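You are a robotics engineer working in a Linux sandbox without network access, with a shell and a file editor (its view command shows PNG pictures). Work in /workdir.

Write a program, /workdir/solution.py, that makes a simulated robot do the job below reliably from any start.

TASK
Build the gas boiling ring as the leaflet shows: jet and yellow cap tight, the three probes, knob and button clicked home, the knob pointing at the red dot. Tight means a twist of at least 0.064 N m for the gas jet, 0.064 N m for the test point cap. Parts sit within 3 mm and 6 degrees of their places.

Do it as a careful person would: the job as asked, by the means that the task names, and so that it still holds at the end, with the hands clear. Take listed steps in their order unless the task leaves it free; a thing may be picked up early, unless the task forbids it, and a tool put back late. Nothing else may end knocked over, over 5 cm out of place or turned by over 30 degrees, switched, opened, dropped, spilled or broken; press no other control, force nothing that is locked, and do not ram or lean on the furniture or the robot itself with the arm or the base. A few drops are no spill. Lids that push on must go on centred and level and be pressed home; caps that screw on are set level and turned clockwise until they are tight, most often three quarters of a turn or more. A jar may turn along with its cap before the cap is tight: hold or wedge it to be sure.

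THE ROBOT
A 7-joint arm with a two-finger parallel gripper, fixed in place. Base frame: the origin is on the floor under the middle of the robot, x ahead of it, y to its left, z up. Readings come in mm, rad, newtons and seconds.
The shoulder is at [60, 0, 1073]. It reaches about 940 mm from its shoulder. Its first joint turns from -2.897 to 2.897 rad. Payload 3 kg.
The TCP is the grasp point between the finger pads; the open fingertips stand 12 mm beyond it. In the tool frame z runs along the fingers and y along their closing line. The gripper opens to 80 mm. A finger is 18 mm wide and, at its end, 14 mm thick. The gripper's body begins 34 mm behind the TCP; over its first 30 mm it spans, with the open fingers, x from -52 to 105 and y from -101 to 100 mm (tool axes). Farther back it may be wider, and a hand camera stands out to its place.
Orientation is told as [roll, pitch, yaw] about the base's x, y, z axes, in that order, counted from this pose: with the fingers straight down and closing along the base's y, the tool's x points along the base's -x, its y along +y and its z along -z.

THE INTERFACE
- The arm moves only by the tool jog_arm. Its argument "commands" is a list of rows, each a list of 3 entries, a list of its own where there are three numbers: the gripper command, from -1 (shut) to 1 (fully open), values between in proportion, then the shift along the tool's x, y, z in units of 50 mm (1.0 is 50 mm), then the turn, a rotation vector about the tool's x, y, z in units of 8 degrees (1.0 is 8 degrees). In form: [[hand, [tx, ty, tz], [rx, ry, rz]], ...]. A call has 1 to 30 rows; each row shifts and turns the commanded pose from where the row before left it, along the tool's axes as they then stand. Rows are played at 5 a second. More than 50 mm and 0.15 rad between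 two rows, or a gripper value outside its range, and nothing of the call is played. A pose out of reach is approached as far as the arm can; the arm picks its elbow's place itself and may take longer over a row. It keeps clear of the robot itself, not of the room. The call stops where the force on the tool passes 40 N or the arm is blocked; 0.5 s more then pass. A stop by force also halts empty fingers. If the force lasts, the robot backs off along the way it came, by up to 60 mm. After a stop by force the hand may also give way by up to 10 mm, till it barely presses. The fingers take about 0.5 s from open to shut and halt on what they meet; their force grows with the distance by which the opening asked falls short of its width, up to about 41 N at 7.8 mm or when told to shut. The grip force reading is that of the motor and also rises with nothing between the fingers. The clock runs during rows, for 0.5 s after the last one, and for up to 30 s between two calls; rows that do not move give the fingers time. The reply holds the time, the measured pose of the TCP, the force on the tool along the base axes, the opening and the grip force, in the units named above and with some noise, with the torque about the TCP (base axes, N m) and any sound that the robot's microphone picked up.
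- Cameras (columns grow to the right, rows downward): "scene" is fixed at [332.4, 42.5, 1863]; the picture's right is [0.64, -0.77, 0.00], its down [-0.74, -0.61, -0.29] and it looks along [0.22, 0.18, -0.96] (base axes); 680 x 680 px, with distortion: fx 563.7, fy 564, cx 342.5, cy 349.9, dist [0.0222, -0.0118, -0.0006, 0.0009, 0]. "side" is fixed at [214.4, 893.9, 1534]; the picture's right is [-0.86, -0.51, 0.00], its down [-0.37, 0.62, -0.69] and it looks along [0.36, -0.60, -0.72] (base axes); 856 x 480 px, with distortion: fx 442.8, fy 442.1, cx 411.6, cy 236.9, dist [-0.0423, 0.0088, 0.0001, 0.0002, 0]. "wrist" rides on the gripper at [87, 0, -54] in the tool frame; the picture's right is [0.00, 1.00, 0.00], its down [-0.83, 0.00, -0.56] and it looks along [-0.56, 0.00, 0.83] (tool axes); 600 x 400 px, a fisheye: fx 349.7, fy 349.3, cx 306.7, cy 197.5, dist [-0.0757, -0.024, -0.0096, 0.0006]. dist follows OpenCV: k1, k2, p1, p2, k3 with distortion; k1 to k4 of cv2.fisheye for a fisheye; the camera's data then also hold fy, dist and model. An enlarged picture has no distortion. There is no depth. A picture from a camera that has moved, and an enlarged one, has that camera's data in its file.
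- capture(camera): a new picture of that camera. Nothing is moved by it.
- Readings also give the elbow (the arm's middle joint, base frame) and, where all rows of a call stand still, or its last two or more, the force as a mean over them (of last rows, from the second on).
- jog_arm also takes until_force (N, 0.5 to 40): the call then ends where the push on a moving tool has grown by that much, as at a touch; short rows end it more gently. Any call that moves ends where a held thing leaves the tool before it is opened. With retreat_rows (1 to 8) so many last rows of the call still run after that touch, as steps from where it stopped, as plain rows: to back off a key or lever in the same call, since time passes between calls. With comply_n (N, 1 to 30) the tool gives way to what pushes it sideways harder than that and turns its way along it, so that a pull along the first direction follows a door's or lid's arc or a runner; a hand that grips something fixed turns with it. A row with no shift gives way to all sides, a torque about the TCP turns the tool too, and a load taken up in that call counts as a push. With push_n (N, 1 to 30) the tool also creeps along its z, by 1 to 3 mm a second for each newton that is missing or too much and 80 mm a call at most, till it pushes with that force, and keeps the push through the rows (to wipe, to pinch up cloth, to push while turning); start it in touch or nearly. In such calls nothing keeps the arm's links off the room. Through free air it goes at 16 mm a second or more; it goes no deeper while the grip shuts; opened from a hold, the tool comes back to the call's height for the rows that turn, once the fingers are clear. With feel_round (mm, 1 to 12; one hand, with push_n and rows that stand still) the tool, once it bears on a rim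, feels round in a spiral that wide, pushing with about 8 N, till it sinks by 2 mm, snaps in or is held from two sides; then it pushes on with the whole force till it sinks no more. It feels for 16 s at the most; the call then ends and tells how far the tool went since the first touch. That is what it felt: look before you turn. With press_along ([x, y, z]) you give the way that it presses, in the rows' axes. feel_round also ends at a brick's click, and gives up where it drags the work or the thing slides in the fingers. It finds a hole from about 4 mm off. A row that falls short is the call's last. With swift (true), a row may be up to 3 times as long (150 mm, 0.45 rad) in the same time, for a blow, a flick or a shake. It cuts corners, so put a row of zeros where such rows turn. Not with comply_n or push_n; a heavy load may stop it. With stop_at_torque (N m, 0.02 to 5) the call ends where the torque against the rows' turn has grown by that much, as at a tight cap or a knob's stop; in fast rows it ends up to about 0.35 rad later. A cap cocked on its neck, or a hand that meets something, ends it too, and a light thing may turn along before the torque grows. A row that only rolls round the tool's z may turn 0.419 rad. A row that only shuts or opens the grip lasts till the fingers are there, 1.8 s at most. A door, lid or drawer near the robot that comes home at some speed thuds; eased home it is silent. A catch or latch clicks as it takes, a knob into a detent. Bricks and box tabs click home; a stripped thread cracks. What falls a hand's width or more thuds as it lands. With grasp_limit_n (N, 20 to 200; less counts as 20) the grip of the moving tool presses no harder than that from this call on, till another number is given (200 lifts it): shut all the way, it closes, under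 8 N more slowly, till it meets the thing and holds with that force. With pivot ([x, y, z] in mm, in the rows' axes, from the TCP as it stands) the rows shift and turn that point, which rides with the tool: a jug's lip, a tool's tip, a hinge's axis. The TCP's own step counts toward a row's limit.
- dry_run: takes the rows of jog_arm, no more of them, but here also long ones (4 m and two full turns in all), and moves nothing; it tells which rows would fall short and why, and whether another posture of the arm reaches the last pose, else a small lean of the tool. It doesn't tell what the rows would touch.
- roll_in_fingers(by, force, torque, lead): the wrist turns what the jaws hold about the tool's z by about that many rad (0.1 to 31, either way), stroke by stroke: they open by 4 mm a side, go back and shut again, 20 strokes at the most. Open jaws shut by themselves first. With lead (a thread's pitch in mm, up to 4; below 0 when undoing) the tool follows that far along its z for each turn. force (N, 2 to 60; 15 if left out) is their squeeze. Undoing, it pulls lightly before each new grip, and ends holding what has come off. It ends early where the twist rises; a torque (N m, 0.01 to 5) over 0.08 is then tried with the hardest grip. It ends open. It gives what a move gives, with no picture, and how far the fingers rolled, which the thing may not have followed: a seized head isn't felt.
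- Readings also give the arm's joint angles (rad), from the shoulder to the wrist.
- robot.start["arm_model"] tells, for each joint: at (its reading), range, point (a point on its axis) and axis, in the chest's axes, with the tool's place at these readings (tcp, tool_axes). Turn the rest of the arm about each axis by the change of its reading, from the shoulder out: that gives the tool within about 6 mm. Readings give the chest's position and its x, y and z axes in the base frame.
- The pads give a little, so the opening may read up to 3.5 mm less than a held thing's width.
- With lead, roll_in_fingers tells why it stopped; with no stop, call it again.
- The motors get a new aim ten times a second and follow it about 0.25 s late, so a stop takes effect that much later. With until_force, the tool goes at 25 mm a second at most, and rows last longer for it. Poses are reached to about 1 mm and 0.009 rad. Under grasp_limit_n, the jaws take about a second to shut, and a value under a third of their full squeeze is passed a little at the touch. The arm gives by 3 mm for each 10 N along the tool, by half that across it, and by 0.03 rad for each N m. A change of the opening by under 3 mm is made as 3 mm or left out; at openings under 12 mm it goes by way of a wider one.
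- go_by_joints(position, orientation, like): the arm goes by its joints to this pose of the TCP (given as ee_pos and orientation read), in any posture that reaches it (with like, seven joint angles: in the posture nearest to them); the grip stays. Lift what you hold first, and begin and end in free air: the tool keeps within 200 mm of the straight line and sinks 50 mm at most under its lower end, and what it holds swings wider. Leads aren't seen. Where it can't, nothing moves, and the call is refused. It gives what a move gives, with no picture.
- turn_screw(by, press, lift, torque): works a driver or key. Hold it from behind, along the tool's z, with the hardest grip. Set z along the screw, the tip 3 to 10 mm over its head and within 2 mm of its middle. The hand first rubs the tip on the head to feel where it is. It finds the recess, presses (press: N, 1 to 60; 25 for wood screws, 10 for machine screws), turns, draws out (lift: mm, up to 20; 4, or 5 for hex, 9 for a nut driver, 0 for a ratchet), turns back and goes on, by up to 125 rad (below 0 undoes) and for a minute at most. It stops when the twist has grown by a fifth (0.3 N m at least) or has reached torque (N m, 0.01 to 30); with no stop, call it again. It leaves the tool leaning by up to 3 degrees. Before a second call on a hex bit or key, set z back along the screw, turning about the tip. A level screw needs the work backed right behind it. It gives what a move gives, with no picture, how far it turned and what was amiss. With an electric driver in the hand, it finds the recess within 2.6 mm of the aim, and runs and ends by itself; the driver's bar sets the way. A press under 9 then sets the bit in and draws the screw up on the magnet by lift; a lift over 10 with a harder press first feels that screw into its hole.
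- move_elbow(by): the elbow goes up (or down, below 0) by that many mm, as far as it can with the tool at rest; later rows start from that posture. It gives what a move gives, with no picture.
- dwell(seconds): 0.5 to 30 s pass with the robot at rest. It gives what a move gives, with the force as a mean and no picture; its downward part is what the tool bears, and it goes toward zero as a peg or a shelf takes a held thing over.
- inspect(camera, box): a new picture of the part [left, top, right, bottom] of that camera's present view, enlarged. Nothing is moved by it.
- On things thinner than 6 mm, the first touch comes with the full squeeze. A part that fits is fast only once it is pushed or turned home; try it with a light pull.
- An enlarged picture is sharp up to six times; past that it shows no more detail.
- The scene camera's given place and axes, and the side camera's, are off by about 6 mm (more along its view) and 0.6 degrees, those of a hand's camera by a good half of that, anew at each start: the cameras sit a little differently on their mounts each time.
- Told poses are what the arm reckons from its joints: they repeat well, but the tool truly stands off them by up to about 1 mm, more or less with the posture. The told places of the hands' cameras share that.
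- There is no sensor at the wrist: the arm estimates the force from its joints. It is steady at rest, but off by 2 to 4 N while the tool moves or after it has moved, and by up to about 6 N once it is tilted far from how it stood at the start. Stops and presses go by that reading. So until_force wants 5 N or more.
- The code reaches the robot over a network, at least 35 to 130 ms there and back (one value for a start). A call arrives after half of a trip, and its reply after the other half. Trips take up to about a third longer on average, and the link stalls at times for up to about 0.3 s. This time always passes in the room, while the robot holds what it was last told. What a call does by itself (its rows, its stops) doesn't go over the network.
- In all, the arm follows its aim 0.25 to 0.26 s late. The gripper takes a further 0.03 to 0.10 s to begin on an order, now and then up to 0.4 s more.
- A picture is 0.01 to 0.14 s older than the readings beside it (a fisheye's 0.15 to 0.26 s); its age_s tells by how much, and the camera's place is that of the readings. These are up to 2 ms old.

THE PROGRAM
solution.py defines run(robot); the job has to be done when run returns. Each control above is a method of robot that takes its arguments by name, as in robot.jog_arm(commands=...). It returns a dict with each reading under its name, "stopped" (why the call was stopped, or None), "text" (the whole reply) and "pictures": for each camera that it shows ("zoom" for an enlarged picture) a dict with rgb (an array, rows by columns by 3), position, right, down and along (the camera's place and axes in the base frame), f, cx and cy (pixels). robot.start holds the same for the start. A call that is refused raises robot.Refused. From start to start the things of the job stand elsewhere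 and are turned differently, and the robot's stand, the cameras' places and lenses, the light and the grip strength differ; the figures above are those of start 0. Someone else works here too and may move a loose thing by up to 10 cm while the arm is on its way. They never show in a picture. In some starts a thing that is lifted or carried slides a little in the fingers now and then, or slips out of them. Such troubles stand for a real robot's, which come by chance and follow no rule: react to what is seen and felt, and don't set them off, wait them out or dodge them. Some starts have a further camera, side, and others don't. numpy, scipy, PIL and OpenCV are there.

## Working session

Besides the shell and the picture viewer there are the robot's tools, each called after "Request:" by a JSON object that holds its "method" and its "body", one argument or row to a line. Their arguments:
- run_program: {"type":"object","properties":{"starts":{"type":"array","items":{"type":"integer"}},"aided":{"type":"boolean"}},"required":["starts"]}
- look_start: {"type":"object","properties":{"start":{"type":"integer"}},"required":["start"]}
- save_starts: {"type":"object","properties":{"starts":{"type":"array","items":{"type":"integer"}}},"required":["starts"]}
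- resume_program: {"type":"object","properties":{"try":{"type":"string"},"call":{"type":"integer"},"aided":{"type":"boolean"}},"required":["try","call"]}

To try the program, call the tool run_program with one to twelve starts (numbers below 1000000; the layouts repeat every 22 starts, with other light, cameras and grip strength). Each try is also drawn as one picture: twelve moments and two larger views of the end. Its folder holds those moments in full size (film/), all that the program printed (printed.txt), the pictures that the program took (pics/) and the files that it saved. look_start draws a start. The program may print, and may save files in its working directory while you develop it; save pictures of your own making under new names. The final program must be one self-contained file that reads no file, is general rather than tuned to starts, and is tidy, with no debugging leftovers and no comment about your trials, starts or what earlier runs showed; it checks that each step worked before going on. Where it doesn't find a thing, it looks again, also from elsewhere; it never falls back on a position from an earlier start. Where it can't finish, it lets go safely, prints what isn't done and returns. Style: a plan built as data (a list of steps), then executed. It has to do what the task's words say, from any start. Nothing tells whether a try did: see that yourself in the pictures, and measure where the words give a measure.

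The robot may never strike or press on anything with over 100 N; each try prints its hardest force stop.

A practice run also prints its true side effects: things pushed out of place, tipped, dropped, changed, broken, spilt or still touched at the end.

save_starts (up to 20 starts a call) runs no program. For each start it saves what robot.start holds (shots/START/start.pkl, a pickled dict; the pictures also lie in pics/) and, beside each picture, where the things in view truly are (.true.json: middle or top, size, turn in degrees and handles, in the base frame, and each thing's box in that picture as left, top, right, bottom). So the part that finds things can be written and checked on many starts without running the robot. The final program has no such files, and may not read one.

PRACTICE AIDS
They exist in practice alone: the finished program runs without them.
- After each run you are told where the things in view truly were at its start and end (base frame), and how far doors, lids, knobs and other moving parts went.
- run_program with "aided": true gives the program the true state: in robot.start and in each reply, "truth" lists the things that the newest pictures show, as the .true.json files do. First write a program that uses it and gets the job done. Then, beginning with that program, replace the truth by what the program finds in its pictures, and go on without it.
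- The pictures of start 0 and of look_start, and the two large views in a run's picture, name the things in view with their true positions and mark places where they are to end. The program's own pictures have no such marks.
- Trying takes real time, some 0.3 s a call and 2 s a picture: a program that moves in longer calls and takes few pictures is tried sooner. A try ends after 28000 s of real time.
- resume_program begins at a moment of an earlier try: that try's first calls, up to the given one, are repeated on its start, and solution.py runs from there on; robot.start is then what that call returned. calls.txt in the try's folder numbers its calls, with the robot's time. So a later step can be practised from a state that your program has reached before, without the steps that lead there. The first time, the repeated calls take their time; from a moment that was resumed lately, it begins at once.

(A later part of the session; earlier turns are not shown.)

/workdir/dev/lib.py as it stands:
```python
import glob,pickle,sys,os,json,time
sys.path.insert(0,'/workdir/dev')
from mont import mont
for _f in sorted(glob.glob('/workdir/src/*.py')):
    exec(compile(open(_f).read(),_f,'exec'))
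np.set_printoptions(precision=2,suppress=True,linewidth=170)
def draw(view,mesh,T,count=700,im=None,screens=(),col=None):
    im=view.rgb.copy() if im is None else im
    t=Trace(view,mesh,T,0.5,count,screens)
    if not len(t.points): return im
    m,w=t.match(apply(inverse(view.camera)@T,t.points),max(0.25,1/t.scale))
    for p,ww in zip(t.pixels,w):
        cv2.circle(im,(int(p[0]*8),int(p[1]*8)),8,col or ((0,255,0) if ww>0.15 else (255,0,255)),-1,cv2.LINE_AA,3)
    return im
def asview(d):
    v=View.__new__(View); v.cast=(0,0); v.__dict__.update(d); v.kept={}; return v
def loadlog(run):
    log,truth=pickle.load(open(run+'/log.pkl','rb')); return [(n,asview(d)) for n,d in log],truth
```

Request:
{"method": "run_program", "body": {
  "starts": [10,12,13,14],
  "aided": true
}}

```text
start 10: the program ran to its end; ended at 855 s after 305 calls; force stops 0; side effects: none; picture: runs/035_start10/film.png
truly, at the start (base frame, mm): gas boiling ring middle [560.0, 230.0, 788.0], turned -92.0 degrees; spill ring middle [597.0, 545.0, 757.0], turned -90.0 degrees; burner body middle [497.0, 773.0, 762.0], turned 17.0 degrees; flame ring middle [424.0, 533.0, 757.0], turned 50.0 degrees; burner cap middle [416.0, 408.0, 754.0], turned -158.0 degrees; pan rest middle [668.0, 17.0, 787.0], turned -4.0 degrees; pan rest middle [664.0, -42.0, 787.0], turned -4.0 degrees; pan rest middle [659.0, -102.0, 787.0], turned -4.0 degrees; pan rest middle [655.0, -162.0, 787.0], turned -4.0 degrees; knob bezel middle [461.0, 40.0, 752.0], turned -13.0 degrees; gas jet middle [536.0, -165.0, 755.0], turned 84.0 degrees; igniter middle [566.0, -35.0, 774.0], turned -94.0 degrees; thermocouple middle [561.0, -90.0, 776.0], turned -94.0 degrees; pilot burner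 middle [570.0, 20.0, 773.0], turned -94.0 degrees; gas knob middle [398.0, -35.0, 758.0], turned 95.0 degrees; spark button middle [505.0, -111.0, 756.0], turned -94.0 degrees
truly, at the end (base frame, mm): gas boiling ring middle [560.0, 230.0, 788.0], turned -92.0 degrees; spill ring middle [597.0, 545.0, 757.0], turned -90.0 degrees; burner body middle [497.0, 773.0, 762.0], turned 17.0 degrees; flame ring middle [424.0, 533.0, 757.0], turned 50.0 degrees; burner cap middle [416.0, 408.0, 754.0], turned -158.0 degrees; pan rest middle [669.0, 17.0, 787.0], turned -4.0 degrees; pan rest middle [664.0, -42.0, 787.0], turned -4.0 degrees; pan rest middle [660.0, -102.0, 787.0], turned -4.0 degrees; pan rest middle [655.0, -162.0, 787.0], turned -4.0 degrees; knob bezel middle [461.0, 40.0, 752.0], turned -13.0 degrees; gas jet middle [575.0, 230.0, 832.0], turned 157.0 degrees; igniter middle [577.0, 274.0, 837.0], turned 178.0 degrees; thermocouple middle [516.0, 76.0, 746.0], turned -87.0 degrees; pilot burner middle [570.0, 20.0, 773.0], turned -94.0 degrees; gas knob middle [369.0, 33.0, 754.0], turned 128.0 degrees; spark button middle [505.0, -111.0, 756.0], turned -94.0 degrees
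thermocouple: the arm was stopped: stopped in row 4: the held thing left the tool; the commanded pose is now the measured one
thermocouple: the hand has no room to take the thermocouple
thermocouple: the fingers met something 6 mm over the thermocouple
thermocouple: the arm was stopped: stopped in row 19: the held thing left the tool; the commanded pose is now the measured one
thermocouple: the hand has no room to take the thermocouple
thermocouple: the hand has no room to take the thermocouple
thermocouple: the hand has no room to take the thermocouple
thermocouple: the hand has no room to take the thermocouple
thermocouple: the hand has no room to take the thermocouple
thermocouple: the hand has no room to take the thermocouple
thermocouple: the hand has no room to take the thermocouple
thermocouple: the hand has no room to take the thermocouple
thermocouple: the hand has no room to take the thermocouple
thermocouple: the hand has no room to take the thermocouple
thermocouple: the hand has no room to take the thermocouple
thermocouple: the hand has no room to take the thermocouple
Not done: thermocouple, pilot burner, spill ring, burner body, flame ring, burner cap, pan rest 1, pan rest 2, pan rest 3, pan rest 4, knob bezel, gas knob, spark button

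start 12: the program ran to its end; ended at 1214 s after 544 calls; force stops 0; side effects: none; picture: runs/035_start12/film.png
truly, at the start (base frame, mm): gas boiling ring middle [370.0, 589.0, 788.0], turned -41.0 degrees; spill ring middle [178.0, 835.0, 757.0], turned -46.0 degrees; burner body middle [-5.0, 832.0, 770.0], turned -157.0 degrees; flame ring middle [69.0, 729.0, 757.0], turned -46.0 degrees; burner cap middle [130.0, 666.0, 756.0], turned -46.0 degrees; pan rest middle [590.0, 513.0, 787.0], turned 49.0 degrees; pan rest middle [635.0, 474.0, 787.0], turned 49.0 degrees; pan rest middle [681.0, 435.0, 787.0], turned 49.0 degrees; pan rest middle [726.0, 396.0, 787.0], turned 49.0 degrees; knob bezel middle [544.0, 217.0, 751.0], turned -47.0 degrees; gas jet middle [769.0, 276.0, 747.0], turned -96.0 degrees; igniter middle [571.0, 400.0, 774.0], turned -41.0 degrees; thermocouple middle [613.0, 364.0, 776.0], turned -41.0 degrees; pilot burner middle [529.0, 435.0, 773.0], turned -41.0 degrees; gas knob middle [459.0, 322.0, 762.0], turned -128.0 degrees; spark button middle [596.0, 306.0, 756.0], turned -41.0 degrees
truly, at the end (base frame, mm): gas boiling ring middle [370.0, 589.0, 788.0], turned -41.0 degrees; spill ring middle [379.0, 600.0, 819.0], turned 76.0 degrees; burner body middle [379.0, 600.0, 832.0], turned -148.0 degrees; flame ring middle [378.0, 600.0, 856.0], turned -71.0 degrees; burner cap middle [378.0, 600.0, 868.0], turned -53.0 degrees; pan rest middle [457.0, 605.0, 849.0], turned 4.0 degrees; pan rest middle [374.0, 677.0, 849.0], turned 94.0 degrees; pan rest middle [302.0, 594.0, 849.0], turned -176.0 degrees; pan rest middle [385.0, 523.0, 849.0], turned -86.0 degrees; knob bezel middle [289.0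, 497.0, 814.0], turned -62.0 degrees; gas jet middle [379.0, 600.0, 832.0], turned -143.0 degrees; igniter middle [346.0, 629.0, 837.0], turned -23.0 degrees; thermocouple middle [351.0, 567.0, 838.0], turned -11.0 degrees; pilot burner middle [413.0, 571.0, 835.0], turned 46.0 degrees; gas knob middle [290.0, 497.0, 833.0], turned -40.0 degrees; spark button middle [350.0, 444.0, 822.0], turned -114.0 degrees
The boiling ring is built.

start 13: the program ran to its end; ended at 1063 s after 522 calls; force stops 0; side effects: none; picture: runs/035_start13/film.png
truly, at the start (base frame, mm): gas boiling ring middle [625.0, 201.0, 788.0], turned -93.0 degrees; spill ring middle [643.0, 501.0, 757.0], turned -92.0 degrees; burner body middle [455.0, 706.0, 762.0], turned 137.0 degrees; flame ring middle [486.0, 522.0, 757.0], turned -58.0 degrees; burner cap middle [460.0, 400.0, 756.0], turned 86.0 degrees; pan rest middle [714.0, -17.0, 787.0], turned -1.0 degrees; pan rest middle [712.0, -77.0, 787.0], turned -1.0 degrees; pan rest middle [711.0, -137.0, 787.0], turned -1.0 degrees; pan rest middle [709.0, -197.0, 787.0], turned -1.0 degrees; knob bezel middle [683.0, -266.0, 744.0], turned -157.0 degrees; gas jet middle [553.0, -262.0, 747.0], turned 50.0 degrees; igniter middle [614.0, -75.0, 774.0], turned -91.0 degrees; thermocouple middle [613.0, -130.0, 776.0], turned -91.0 degrees; pilot burner middle [615.0, -20.0, 773.0], turned -91.0 degrees; gas knob middle [516.0, -118.0, 762.0], turned 1.0 degrees; spark button middle [581.0, -167.0, 756.0], turned -61.0 degrees
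truly, at the end (base frame, mm): gas boiling ring middle [625.0, 201.0, 788.0], turned -93.0 degrees; spill ring middle [639.0, 200.0, 819.0], turned -52.0 degrees; burner body middle [639.0, 200.0, 832.0], turned 123.0 degrees; flame ring middle [639.0, 200.0, 856.0], turned -76.0 degrees; burner cap middle [640.0, 201.0, 868.0], turned 40.0 degrees; pan rest middle [691.0, 142.0, 849.0], turned -48.0 degrees; pan rest middle [698.0, 252.0, 849.0], turned 42.0 degrees; pan rest middle [588.0, 258.0, 849.0], turned 132.0 degrees; pan rest middle [582.0, 149.0, 849.0], turned -138.0 degrees; knob bezel middle [502.0, 208.0, 814.0], turned 118.0 degrees; gas jet middle [640.0, 200.0, 832.0], turned -4.0 degrees; igniter middle [642.0, 244.0, 837.0], turned 175.0 degrees; thermocouple middle [596.0, 202.0, 838.0], turned -33.0 degrees; pilot burner middle [637.0, 156.0, 835.0], turned 6.0 degrees; gas knob middle [503.0, 208.0, 833.0], turned -92.0 degrees; spark button middle [498.0, 128.0, 822.0], turned 55.0 degrees
The boiling ring is built.

start 14: the program ran to its end; ended at 1135 s after 540 calls; force stops 3, the hardest at 40 N; side effects: none; picture: runs/035_start14/film.png
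truly, at the start (base frame, mm): gas boiling ring middle [610.0, 244.0, 788.0], turned -86.0 degrees; spill ring middle [664.0, 553.0, 757.0], turned -123.0 degrees; burner body middle [452.0, 662.0, 770.0], turned 93.0 degrees; flame ring middle [433.0, 566.0, 756.0], turned 153.0 degrees; burner cap middle [459.0, 456.0, 756.0], turned 82.0 degrees; pan rest middle [688.0, 40.0, 787.0], turned -4.0 degrees; pan rest middle [684.0, -20.0, 787.0], turned -4.0 degrees; pan rest middle [680.0, -80.0, 787.0], turned -4.0 degrees; pan rest middle [676.0, -140.0, 787.0], turned -4.0 degrees; knob bezel middle [423.0, -20.0, 749.0], turned 82.0 degrees; gas jet middle [634.0, -248.0, 747.0], turned 27.0 degrees; igniter middle [586.0, -14.0, 774.0], turned -94.0 degrees; thermocouple middle [582.0, -69.0, 776.0], turned -94.0 degrees; pilot burner middle [589.0, 41.0, 773.0], turned -94.0 degrees; gas knob middle [502.0, -10.0, 762.0], turned -103.0 degrees; spark button middle [526.0, -91.0, 756.0], turned -94.0 degrees
truly, at the end (base frame, mm): gas boiling ring middle [610.0, 244.0, 788.0], turned -86.0 degrees; spill ring middle [627.0, 245.0, 819.0], turned -16.0 degrees; burner body middle [626.0, 245.0, 832.0], turned 14.0 degrees; flame ring middle [627.0, 245.0, 856.0], turned 39.0 degrees; burner cap middle [626.0, 246.0, 868.0], turned -10.0 degrees; pan rest middle [684.0, 195.0, 849.0], turned -41.0 degrees; pan rest middle [676.0, 304.0, 849.0], turned 49.0 degrees; pan rest middle [567.0, 296.0, 849.0], turned 139.0 degrees; pan rest middle [575.0, 186.0, 849.0], turned -131.0 degrees; knob bezel middle [489.0, 235.0, 814.0], turned -79.0 degrees; gas jet middle [625.0, 245.0, 832.0], turned -177.0 degrees; igniter middle [622.0, 289.0, 837.0], turned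 166.0 degrees; thermocouple middle [581.0, 242.0, 838.0], turned -33.0 degrees; pilot burner middle [629.0, 201.0, 835.0], turned 5.0 degrees; gas knob middle [489.0, 235.0, 833.0], turned -85.0 degrees; spark button middle [495.0, 155.0, 822.0], turned -49.0 degrees
The boiling ring is built.
```

```bash
cd /workdir; grep -v "base 0\." runs/035_start10/trace.txt | awk '/STEP igniter/,0' | grep -v " seat \| lower -\?0\.\|REVIEWED" | cut -c1-160 | head -60; echo; grep -B6 -A5 -E "40 N|passes|blocked|force on the tool" runs/035_start14/trace.txt | cut -c1-230 | head -50; python dev/show.py runs/035_start10 refine 4 10 >/dev/null; ls runs/035_start10/pics | tail -3
```

```text
[160] STEP igniter True clock 494 real 616
[162]   refine thermocouple True 0.56 at [562.7 -89.2 774.6] tilt 1 err [ 1.7  0.8 -1.4] truetilt 0
[162]   plan cost 1.2 at [ 0.  0. 33.] hold lean 15 tool x [-0.9 -0.3 -0.2] z [ 0.2  0.1 -1. ]
[165]   refine thermocouple True 0.56 at [562.  -89.7 775.3] tilt 0 err [ 1.   0.3 -0.7] truetilt 0
[165]   plan cost 1.6 at [ 0.  0. 33.] hold lean 15 tool x [-0.9 -0.2 -0.3] z [ 0.2  0.1 -1. ]
[171]   grasp 11.9/12 skew 0.0 [ 7.8  0.3 32.2]
[173]     jog_arm {} [572.3, 7.1, 842.4] F [2.0, -0.5, 0.8] w 0.0 ['stopped in row 4: the held thing left the tool']
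[173] HITCH the arm was stopped: stopped in row 4: the held thing left the tool; the commanded pose is now the measured one
[174]    MOVED thermocouple [-58. -14.   0.] tilt 90 90
[175]   RECOVERED False
[177]   refine thermocouple False 1.00 at [572.9   7.7 775. ] tilt 0 err [145.9  77.7  21. ] truetilt 90
[179] find_parts 1s wanted 1 found 1
[179]       thermocouple 0.22 at [431.8 -84.7 752.9] tilt 90 err [  4.8 -14.7  -1.1] truetilt 90
[181]   refine thermocouple True 0.45 at [428.1 -68.9 752.2] tilt 92 err [ 1.1  1.1 -1.8] truetilt 90
[183]   refine thermocouple True 0.40 at [428.2 -69.6 752. ] tilt 91 err [ 1.2  0.4 -2. ] truetilt 90
[183]   plan cost 12.7 at [10.   0.  29.5] hold lean 60 tool x [-0.1  0.8 -0.5] z [ 0.1 -0.5 -0.9]
[184]    MOVED gas knob [-29.  68.  -4.] tilt 14 0
[187]   refine thermocouple True 0.45 at [427.4 -69.8 753.6] tilt 90 err [ 0.4  0.2 -0.4] truetilt 90
[187]   plan none
[187]   HALT [ 463.2 -112.8  753. ] [-0. -1.  0.]
[187]   plan cost 8.3 at [10.   0.  35.5] hold lean 45 tool x [ 0.1 -0.7  0.7] z [ 0.1 -0.7 -0.7]
[190]   refine thermocouple True 0.38 at [428.  -70.  752.5] tilt 90 err [ 1.  -0.  -1.5] truetilt 90
[190]   plan cost 8.6 at [10.   0.  35.5] hold lean 45 tool x [ 0.1 -0.7  0.7] z [ 0.1 -0.7 -0.7]
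[196]   grasp 11.0/12 skew 0.0 [18.  -0.1 32.7]
[203]   lower 2.0 [0.  0.6] F [2.5, -0.3, 3.4]
[207]     move_elbow {} [461.0, -136.4, 884.8] F [0.8, 0.7, 0.4] w 19.8 []
[208]   refine thermocouple True 0.30 at [ 464.2 -140.3  752.8] tilt 94 err [ 0.2 -0.3 -1.2] truetilt 90
[208]   plan cost 7.7 at [ 8.5  0.  34. ] hold lean 40 tool x [-0.   0.6  0.8] z [-0.   0.8 -0.6]
[211]   refine thermocouple True 0.35 at [ 463.9 -139.3  753.2] tilt 90 err [-0.1  0.7 -0.8] truetilt 90
[211]   plan cost 6.1 at [ 8.5  0.  28. ] hold lean 35 tool x [-0.   0.6  0.8] z [-0.   0.8 -0.6]
[214]   refine thermocouple True 0.46 at [ 463.9 -138.8  748.2] tilt 90 err [-0.1  1.2 -5.8] truetilt 90
[214]   plan none
[214] HITCH the hand has no room to take the thermocouple
[216]   RECOVERED False
[218]     move_elbow {} [460.7, -134.8, 879.2] F [1.0, 1.9, -0.1] w 37.0 []
[219]   refine thermocouple True 0.35 at [ 465.4 -142.2  747.4] tilt 91 err [ 1.4 -2.2 -6.6] truetilt 90
[219]   plan cost 8.0 at [10.  0. 34.] hold lean 40 tool x [-0.   0.6  0.8] z [-0.   0.8 -0.6]
[222]   refine thermocouple True 0.45 at [ 463.8 -138.7  749.7] tilt 90 err [-0.2  1.3 -4.3] truetilt 90
[222]   plan cost 7.2 at [ 7. -0. 34.] hold lean 40 tool x [0.  0.6 0.8] z [ 0.   0.8 -0.6]
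[227]     jog_arm {'until_force': 7.0} [463.8, -145.0, 762.7] F [1.7, -0.2, 3.8] w 27.9 ['stopped in row 3: touch']
[227]   lower 6.0 [ 0.  -0.3] F [1.7, -0.2, 3.8]
[227] HITCH the fingers met something 6 mm over the thermocouple
[229]   RECOVERED False
[231]     move_elbow {} [461.1, -135.0, 881.2] F [2.4, 1.0, 0.0] w 37.0 []
[232]   refine thermocouple True 0.34 at [ 465.2 -142.1  747.8] tilt 90 err [ 1.2 -2.1 -6.2] truetilt 90
[232]   plan cost 9.1 at [10.  -0.  29.5] hold lean 60 tool x [-0.  -0.9 -0.5] z [ 0.   0.5 -0.9]
[234]     move_elbow {} [465.4, -166.1, 806.6] F [2.9, 0.1, -0.4] w 37.0 []
[236]   refine thermocouple True 0.30 at [ 464.5 -140.9  751.2] tilt 96 err [ 0.5 -0.9 -2.8] truetilt 90
[236]   plan cost 10.6 at [ 8.5 -0.  37. ] hold lean 65 tool x [ 0.  -0.9 -0.5] z [-0.   0.5 -0.9]
[239]   refine thermocouple True 0.50 at [ 464.4 -138.6  753.2] tilt 90 err [ 0.4  1.4 -0.8] truetilt 90
[239]   plan cost 8.0 at [ 8.5  0.  28. ] hold lean 55 tool x [-0.  -0.8 -0.6] z [ 0.   0.6 -0.8]
[242]   refine thermocouple True 0.52 at [ 464.6 -139.5  753.7] tilt 90 err [ 0.6  0.5 -0.3] truetilt 90
[242]   plan cost 7.8 at [ 8.5  0.  28. ] hold lean 55 tool x [-0.  -0.8 -0.6] z [ 0.   0.6 -0.8]
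[248]   grasp 10.8/12 skew 0.0 [-17.8   0.6  24.1]
[250]     jog_arm {} [543.2, 102.4, 848.8] F [2.2, 0.2, -0.7] w 0.0 ['stopped in row 19: the held thing left the tool']
[250] HITCH the arm was stopped: stopped in row 19: the held thing left the tool; the commanded pose is now the measured one
[252]   RECOVERED False
[254]   refine thermocouple False 1.00 at [538.4 110.1 767. ] tilt 0 err [22.4 34.1 21. ] truetilt 90
[256] find_parts 1s wanted 1 found 1
[256]       thermocouple 0.45 at [517.4  76.6 744.9] tilt 88 err [ 1.4  0.6 -1.1] truetilt 90

[186]   lower -0.1 [-0.1  0.2] F [-0.2, -0.8, -0.2]
[187]   gauge [-0.1 -0.   0.4] [ 0.1 -0.  -0. ] 0.45 0.46 n10 at [582.  242.7 854.5] tilt 0 err [-0.   0.7  0.5] truetilt 3
[187]      base 0.47 [-0.1  0.  -0.2]
[191]     jog_arm {'until_force': 7.0} [581.8, 242.8, 845.2] F [-0.7, 0.6, -0.4] w 10.8 ['stopped in row 3: touch']
[191]   lower 3.8 [-0.3  0.3] F [-0.7, 0.6, -0.4]
[191]   offered [-0.5 -0.4  1.8]
[192]     jog_arm {'push_n': 30} [581.2, 242.1, 843.3] F [-2.0, -2.9, -0.4] w 11.2 ['heard: snap', 'stopped in row 4: the force on the tool passed its limit at 40 N (the readings are from after the stop)']
[195]      base 0.54 [ 0.2  0.4 -0.4]
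[195]   seat thermocouple [ 0.2 -0.  -0.4] [-0.2 -0.9 -1.3] 0.55
[195] STEP thermocouple True clock 560 real 687
[197]   refine pilot burner True 0.64 at [589.3  41.7 773.3] tilt 0 err [0.3 0.7 0.3] truetilt 0
[197]   plan cost 0.4 at [ 0.  0. 33.] hold lean 0 tool x [-0.8  0.6 -0. ] z [-0. -0. -1.]
--
[459]      base 0.49 [ 0.6  1.4 -0. ]
[464]   lower 0.0 [0.3 0.3] F [-0.4, -0.8, 0.2]
[465]   gauge [-0.1  0.   0.1] [0.1 0.1 0. ] 0.48 0.54 n10 at [489.  236.1 828.1] tilt 0 err [-0.   0.1  0.1] truetilt 1
[465]      base 0.56 [0.3 0.1 0. ]
[468]     jog_arm {'until_force': 7.0} [489.0, 236.1, 832.0] F [0.0, -1.6, 0.6] w 53.6 ['stopped in row 6: touch']
[468]   lower 8.0 [-0.4  0.3] F [0.0, -1.6, 0.6]
[471]     jog_arm {'until_force': 17.5} [487.9, 235.4, 824.5] F [0.2, -1.8, -0.7] w 52.8 ['stopped in row 4: the force on the tool passed its limit at 40 N (the readings are from after the stop)']
[471]   lower 0.5 [-1.1 -0.7] F [0.2, -1.8, -0.7]
[471]   offered [ 0.3 -1.5 -1.5]
[474]      base 0.53 [-0.1 -0.1 -0.3]
[474]   seat knob bezel [-0.4  0.5 -0.3] [-0.6  0.4 -0.3] 0.56
[474] STEP knob bezel True clock 1028 real 1182
--
[522]   lower 0.1 [-0.8  0.4] F [0.4, 0.0, 0.1]
[523]   gauge [0.1 0.  0. ] [0.1 0.  0. ] 0.54 0.55 n10 at [494.6 155.5 835.3] tilt 0 err [-0.4  0.5  0.3] truetilt 1
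[523]      base 0.31 [-0.2  0.6 -0.3]
[527]     jog_arm {'until_force': 7.0} [495.7, 156.1, 828.2] F [-0.1, -1.0, 1.0] w 16.8 ['stopped in row 3: touch']
[527]   lower 2.9 [-0.3  0. ] F [-0.1, -1.0, 1.0]
[527]   offered [-0.1 -0.3  0.9]
[528]     jog_arm {'push_n': 30} [495.6, 156.3, 826.4] F [0.7, -0.7, -0.3] w 16.8 ['stopped in row 5: the force on the tool passed its limit at 40 N (the readings are from after the stop)']
[529]     jog_arm {'push_n': 30} [496.1, 156.6, 826.4] F [-8.8, -4.7, 28.1] w 16.8 []
[531]     jog_arm {} [495.7, 156.4, 826.4] F [0.3, -0.9, -0.3] w 26.0 ['heard: snap']
[535]      base 0.41 [ 0.1 -0.5 -0.2]
[535]   seat spark button [ 0.1 -0.  -0. ] [ 0.2 -0.   0. ] 0.59
[537]      base 0.49 [ 0.6 -0.6  0. ]
335_zoom.png
340_zoom.json
340_zoom.png
```

```bash
cd /workdir; wc -l src/*.py; cat src/a_geom.py src/b_fit.py
```

```text
   222 src/a_geom.py
   158 src/b_fit.py
    50 src/c_shapes.py
   135 src/d_arm.py
    64 src/e_relief.py
    48 src/f_eyes.py
   190 src/g_parts.py
   212 src/h_find.py
   262 src/i_bench.py
   229 src/j_hand.py
   195 src/k_scout.py
   397 src/l_job.py
  2162 total
"""Builds the gas boiling ring as its leaflet shows."""
import contextlib
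import functools
import itertools
from dataclasses import dataclass

import cv2
import numpy as np
from scipy import ndimage
from scipy.spatial.transform import Rotation

# ---------------------------------------------------------------- poses (4 x 4, mm)

X, Y, Z = np.eye(3)


def unit(v):
    v = np.asarray(v, float)
    return v / (np.linalg.norm(v, axis=-1, keepdims=True) + 1e-12)


def pose(place=(0, 0, 0), turn=(0, 0, 0)):
    """A pose from a place and a rotation vector or matrix."""
    T = np.eye(4)
    turn = np.asarray(turn, float)
    T[:3, :3] = turn if turn.ndim == 2 else cv2.Rodrigues(turn)[0]
    T[:3, 3] = place
    return T


def spin(axis, angle):
    return pose(turn=np.asarray(axis, float) * angle)


def inverse(T):
    return pose(-T[:3, :3].T @ T[:3, 3], T[:3, :3].T)


def apply(T, points):
    """The points as placed by a pose, or by each of a stack of poses."""
    place = T[:3, 3] if T.ndim == 2 else T[:, None, :3, 3]
    return np.asarray(points, float) @ np.swapaxes(T[..., :3, :3], -1, -2) + place


def shifted(T, by):
    return pose(by) @ T


def raised(T, by):
    return shifted(T, by * Z)


def apart(A, B):
    return float(np.linalg.norm(A[:3, 3] - B[:3, 3]))


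def dot(a, b):
    return np.sum(a * b, axis=-1)


def ramp(value, low, high):
    """0 at low, 1 at high, in proportion between them."""
    return np.clip((value - low) / (high - low), 0, 1)


def circle(count):
    return 2 * np.pi * np.arange(count) / count


def rotvec(T):
    return Rotation.from_matrix(T[:3, :3]).as_rotvec()


def angle_between(a, b):
    return float(np.arccos(np.clip(unit(a) @ unit(b), -1, 1)))


def wrapped(angle, period=2 * np.pi):
    return (angle + period / 2) % period - period / 2


def heading(v):
    return float(np.arctan2(v[1], v[0]))


def level(angle):
    return np.array([np.cos(angle), np.sin(angle), 0.0])


def swing(a, b):
    """The shortest turn that takes direction a to direction b."""
    axis = np.cross(a, b)
    if np.linalg.norm(axis) < 1e-9:
        axis = np.cross(a, X if abs(unit(a)[0]) < 0.9 else Y)
    return spin(unit(axis), angle_between(a, b))


# ---------------------------------------------------------------- solids and their visible edges

def lathe(profile, sides=32, at=None):
    """A solid of revolution from (radius, height) corners that run anticlockwise."""
    angles = circle(sides)
    corners, rings = [], []
    for r, z in profile:
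        count = sides if r > 0 else 1
        rings.append([len(corners) + i % count for i in range(sides)])
        corners += [(r * np.cos(a), r * np.sin(a), z) for a in angles[:count]]
    faces = []
    for low, high in zip(rings, rings[1:] + rings[:1]):
        for i in range(sides):
            j = (i + 1) % sides
            face = list(dict.fromkeys([low[i], low[j], high[j], high[i]]))
            if len(face) > 2:
                faces.append(face)
    return apply(np.eye(4) if at is None else at, corners), faces


def peg(radius, low, high, bevel=0.0, sides=32, at=None):
    top = [(radius, high - bevel), (radius - bevel, high)] if bevel else [(radius, high)]
    return lathe([(0, low), (radius, low), *top, (0, high)], sides, at)


def prism(outline, low, high, at=None, top=None):
    """A convex anticlockwise outline drawn out along z, to another at the top if one is given."""
    n = len(outline)
    corners = [(x, y, low) for x, y in outline] + [(x, y, high) for x, y in top or outline]
    faces = [list(range(n))[::-1], list(range(n, 2 * n))]
    faces += [[i, (i + 1) % n, n + (i + 1) % n, n + i] for i in range(n)]
    return apply(np.eye(4) if at is None else at, corners), faces


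def oblong(xs, ys):
    return [(xs[0], ys[0]), (xs[1], ys[0]), (xs[1], ys[1]), (xs[0], ys[1])]


def block(xs, ys, zs, at=None):
    return prism(oblong(xs, ys), *zs, at)


class Mesh:
    """Closed solids, with the edges that a camera can see of them."""

    def __init__(self, *solids):
        triangles, normals, edges, first = [], [], {}, 0
        for corners, faces in solids:
            for face in faces:
                a, b, c = corners[face[:3]]
                normals.append(unit(np.cross(b - a, c - a)))
                face = [first + i for i in face]
                triangles += [(face[0], i, j, len(normals) - 1) for i, j in zip(face[1:], face[2:])]
                for i, j in zip(face, face[1:] + face[:1]):
                    edges.setdefault((min(i, j), max(i, j)), []).append(len(normals) - 1)
            first += len(corners)
        self.corners = np.vstack([corners for corners, _ in solids])
        normals, triangles = np.array(normals), np.array(triangles)
        self.triangles, self.facing = triangles[:, :3], normals[triangles[:, 3]]
        sides = normals[np.array(list(edges.values()))]
        bend = np.sum(sides[:, 0] * sides[:, 1], axis=1)
        bent = bend < 0.9999
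        self.edges, self.sides, self.sharp = np.array(list(edges))[bent], sides[bent], bend[bent] < 0.87
        low, high = self.corners.min(axis=0), self.corners.max(axis=0)
        self.middle, self.size = (low + high) / 2, float(np.max(high - low))

    @functools.cache
    def skin(self, spacing):
        """Points strewn evenly over the faces, and the faces' normals there."""
        a, b, c = np.swapaxes(self.corners[self.triangles], 0, 1)
        ends = np.cumsum(np.linalg.norm(np.cross(b - a, c - a), axis=1) / 2)
        which = np.searchsorted(ends, np.arange(0, ends[-1], spacing ** 2))
        u, v = (np.arange(len(which))[:, None] * [0.7548777, 0.5698403] % 1).T[:, :, None]
        u, v = np.where(u + v > 1, 1 - u, u), np.where(u + v > 1, 1 - v, v)
        return a[which] + u * (b - a)[which] + v * (c - a)[which], self.facing[which]

    @functools.cache
    def core(self, count):
        """So many points just under the faces."""
        points, normals = self.skin(self.size / 40)
        return (points - normals)[np.linspace(0, len(points) - 1, count).astype(int)]

    @functools.cache
    def cloud(self, spacing):
        """Points on the faces and all along the edges."""
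        a, b = self.corners[self.edges[:, 0]], self.corners[self.edges[:, 1]]
        counts = np.ceil(np.linalg.norm(b - a, axis=1) / spacing).astype(int)
        along = [np.linspace(p, q, n + 1)[1:-1] for p, q, n in zip(a, b, counts)]
        return np.vstack([self.corners, self.skin(spacing)[0], *along])

    def hides(self, eye, points):
        """Which of the points lie behind the solids, seen from the eye."""
        corners = self.corners[self.triangles] - eye
        front = np.sum(corners[:, 0] * self.facing, axis=1) < -1e-6
        corners, facing, rays = corners[front], self.facing[front], points - eye
        hidden = np.zeros(len(points), bool)
        if not len(points) or not len(corners):
            return hidden
        walls = np.cross(corners, np.roll(corners, -1, axis=1)).astype(np.float32)
        i, j = np.nonzero((rays.astype(np.float32) @ walls[:, 0].T <= 0)
                          & (rays.astype(np.float32) @ walls[:, 1].T <= 0))
        keep = np.sum(rays[i] * walls[j, 2], axis=1) <= 0
        i, j = i[keep], j[keep]
        share = np.sum(corners[j, 0] * facing[j], axis=1) / (np.sum(rays[i] * facing[j], axis=1) - 1e-12)
        hidden[i[(share > 0) & ((1 - share) * np.linalg.norm(rays[i], axis=1) > 0.4)]] = True
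        return hidden

    def outline(self, eye, spacing):
        """Points on the visible edges: the edge's two corners, the share along it, and if it is a rim."""
        a, b = self.corners[self.edges[:, 0]], self.corners[self.edges[:, 1]]
        front = np.einsum('eij,ej->ei', self.sides, eye - a) > 0
        rim = front[:, 0] != front[:, 1]
        shown = np.nonzero(rim | (self.sharp & front.any(axis=1)))[0]
        lengths = np.linalg.norm(np.cross(b - a, unit(eye - a))[shown], axis=1)
        ends = np.cumsum(lengths)
        marks = np.arange(spacing / 2, ends[-1], spacing)
        which = np.searchsorted(ends, marks)
        share = 1 - (ends[which] - marks) / lengths[which]
        which = shown[which]
        seen = ~self.hides(eye, a[which] + share[:, None] * (b - a)[which])
        return self.edges[which[seen]], share[seen], rim[which[seen]]

    def along(self, edges, share):
        a, b = self.corners[edges[:, 0]], self.corners[edges[:, 1]]
        return a + share[:, None] * (b - a), unit(b - a)


# ---------------------------------------------------------------- pictures and edge fitting

VIVID = ('red', 'yellow', 'brass', 'copper', 'blue', 'white')


class View:
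    """An undistorted picture with the camera's told pose, and the colour cast of its light."""

    def __init__(self, picture, mount=None, cast=(0, 0), tool=None, opening=None):
        self.rgb = np.ascontiguousarray(picture['rgb'])
        self.f, self.middle = picture['f'], np.array([picture['cx'], picture['cy']])
        axes = np.array([picture['right'], picture['down'], picture['along']], float).T
        self.told = pose(picture['position'], Rotation.from_matrix(axes).as_matrix())
        self.camera = self.told if mount is None else self.told @ mount
        self.cast, self.tool, self.opening = cast, tool, opening
        self.size = np.array(self.rgb.shape[1::-1])
        self.kept = {}

    @property
    def eye(self):
        return self.camera[:3, 3]

    def flatten(self, points):
        return points[..., :2] / np.maximum(points[..., 2:], 1e-3) * self.f + self.middle

    def project(self, points):
        return self.flatten(apply(inverse(self.camera), points))

    def rays(self, pixels):
        flat = (np.asarray(pixels, float) - self.middle) / self.f
        return unit(np.concatenate([flat, np.ones_like(flat[..., :1])], axis=-1)) @ self.camera[:3, :3].T

    def on_plane(self, pixels, height):
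        rays = self.rays(pixels)
        return self.eye + rays * (height - self.eye[2]) / np.minimum(rays[..., 2:], -1e-3)

    def scale(self, point):
        """Pixels to a mm at that point."""
        return self.f / max(apply(inverse(self.camera), point)[2], 1.0)

    def inside(self, pixels, margin=0.0):
        return np.all((pixels >= margin) & (pixels <= self.size - 1 - margin), axis=-1)

    def cover(self, mesh, T, margin=3):
        """The pixels that the solids cover, and so many more round them."""
        mask = np.zeros(self.rgb.shape[:2], np.uint8)
        for triangle in np.rint(self.project(apply(T, mesh.corners))).clip(-9999, 9999).astype(np.int32)[mesh.triangles]:
            cv2.fillConvexPoly(mask, triangle, 1)
        return cv2.dilate(mask, np.ones((2 * margin + 1, 2 * margin + 1), np.uint8)) > 0

    def smooth(self, sigma, colour=None):
        """The picture blurred, with a like contrast in dark and light parts; a vivid paint is a layer of its own."""
        sigma = round(2 ** (round(2 * np.log2(sigma)) / 2), 2)
        key = sigma, colour if colour in VIVID else None
        if key not in self.kept and key[1]:
            self.kept[key] = np.dstack([self.smooth(sigma), 70 * cv2.GaussianBlur(paint(self, colour), (0, 0), sigma)])
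        elif key not in self.kept:
            self.kept[key] = 20 * np.sqrt(cv2.GaussianBlur(self.rgb.astype(np.float32), (0, 0), sigma) + 8)

    def grain(self, sigma, colour):
        """Where the picture has edges and which way they face, as vectors at twice their angle."""
        key = 'grain', round(2 * np.log2(max(sigma, 0.7))), colour if colour in VIVID else None
        if key not in self.kept:
            sigma = 2 ** (key[1] / 2)
            tones = self.smooth(max(0.5 * sigma, 0.7), colour)
            dx, dy = (cv2.Sobel(tones, -1, *order) * max(0.5 * sigma, 1.2) / 3 for order in ((1, 0), (0, 1)))
            power = dot(dx, dx) + dot(dy, dy)
            facing = np.dstack([dot(dx, dx) - dot(dy, dy), 2 * dot(dx, dy)]) / (power + 250)[..., None]
            self.kept[key] = cv2.GaussianBlur(facing, (0, 0), sigma)

    def sample(self, pixels, sigma=1.0, colour=None):
        grid = pixels.astype(np.float32).reshape(len(pixels), -1, 2)
        out = cv2.remap(self.smooth(sigma, colour), grid, None, cv2.INTER_LINEAR, borderMode=cv2.BORDER_REPLICATE)
        return out.reshape(*pixels.shape[:-1], -1)


class Trace:
    """A mesh's visible edges in one view, each with the picture's edges that cross its normal."""

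    def __init__(self, view, mesh, T, reach, count, screens=(), colour=None):
        self.view, self.colour = view, colour
        eye = apply(inverse(T), view.eye)
        corners = view.project(apply(T, mesh.corners))
        low, high = np.clip(corners.min(0), 0, view.size), np.clip(corners.max(0), 0, view.size)
        focus = view.eye + view.rays((low + high) / 2) * np.linalg.norm(eye - mesh.corners.mean(0))
        self.scale = view.scale(focus)
        spacing = max(5 * np.linalg.norm(high - low) / count, 2.0) / self.scale
        edges, share, rim = mesh.outline(eye, spacing)
        points, tangents = mesh.along(edges, share)
        world = apply(T, points)
        pixels = view.project(world)
        keep = view.inside(pixels, 4) & (apply(inverse(view.camera), world)[:, 2] > 10)
        for screen, S in screens:
            keep[keep] = ~screen.hides(apply(inverse(S), view.eye), apply(inverse(S), world[keep]))
        self.shown = keep.mean() if len(keep) else 0.0
        self.edges, self.share, self.rim = edges[keep], share[keep], rim[keep]
        self.points, self.pixels = points[keep], pixels[keep]
        way = unit(view.project(apply(T, self.points + 0.1 * tangents[keep])) - self.pixels)
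        self.normals = way[:, ::-1] * [1, -1]
        self._search(way, reach * self.scale)

    def _search(self, way, reach):
        step = max(reach / 14, 0.7)
        half = int(max(reach / step, 4)) + 2
        if not len(way):
            self.offsets = self.strength = np.zeros((0, 2 * half - 3))
            return
        across = np.arange(-half, half + 1) * step
        sigma = max(0.9 * step, 1.0)
        grid = (self.pixels[:, None, None] + across[None, :, None, None] * self.normals[:, None, None]
                + np.array([-2.0, 0, 2.0])[None, None, :, None] * sigma * way[:, None, None])
        tones = self.view.sample(grid, sigma, self.colour)
        slope = np.linalg.norm((tones[:, 2:] - tones[:, :-2]).mean(axis=2), axis=-1) / (2 * step)
        drift = np.linalg.norm(tones[:, 2:-2, 2] - tones[:, 2:-2, 0], axis=-1) / (4 * sigma)
        a, b, c = slope[:, :-2], slope[:, 1:-1], slope[:, 2:]
        contrast = np.maximum(b - 1.2 * drift, 0) * np.hypot(sigma, 1.2) * 1.45
        peak = (b > a) & (b >= c) & (contrast > 3.5)
        self.offsets = across[2:-2] + step * 0.5 * (a - c) / np.minimum(a - 2 * b + c, -1e-6)
        self.strength = np.where(peak, contrast / (contrast + 12), 0)

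    def match(self, seen, tolerance):
        """The misses (mm) of the points, given in camera axes, and the weight of each."""
        moved = self.slide(seen)
        miss = moved[:, None] - self.offsets / self.scale
        worth = self.strength / (1 + (miss / tolerance) ** 2)
        best = np.argmax(worth, axis=1)[:, None]
        miss = np.take_along_axis(miss, best, 1)[:, 0]
        return miss, np.take_along_axis(self.strength, best, 1)[:, 0] / (1 + (miss / tolerance) ** 2) ** 2

    def support(self, seen, tolerance):
        """How well the picture's edges bear out the points (0 to 1)."""
        weights = self.match(seen, max(tolerance, 1 / self.scale))[1]
        return float(weights.sum() / (len(weights) + 5))

    def slide(self, seen):
        return np.sum((self.view.flatten(seen) - self.pixels) * self.normals, axis=1) / self.scale


def adjust(traces, seen, values, spread, reach, centre=0.0, rounds=5):
    """Robust least squares: seen(values) gives each trace's points in its camera's axes."""
    values, spread = np.array(values, float), np.array(spread, float)
    nudges = np.diag(np.minimum(spread * 1e-2, 1e-3))
    now = seen(values)
    moved = np.concatenate([t.slide(p) for t, p in zip(traces, now)])
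    slopes = np.array([(np.concatenate([t.slide(p) for t, p in zip(traces, seen(values + d))]) - moved) / d.sum()
                       for d in nudges]).T
    for tolerance in reach * np.geomspace(0.7, 0.25, rounds):
        pairs = [t.match(p, max(tolerance, 0.6 / t.scale)) for t, p in zip(traces, now)]
        miss, weight = (np.concatenate(part) for part in zip(*pairs))
        weight = weight / (reach * 0.8) ** 2
        normal = slopes.T @ (slopes * weight[:, None]) + np.diag(spread ** -2)
        values -= np.linalg.solve(normal, slopes.T @ (miss * weight) + (values - centre) / spread ** 2)
        now = seen(values)
    return values
```

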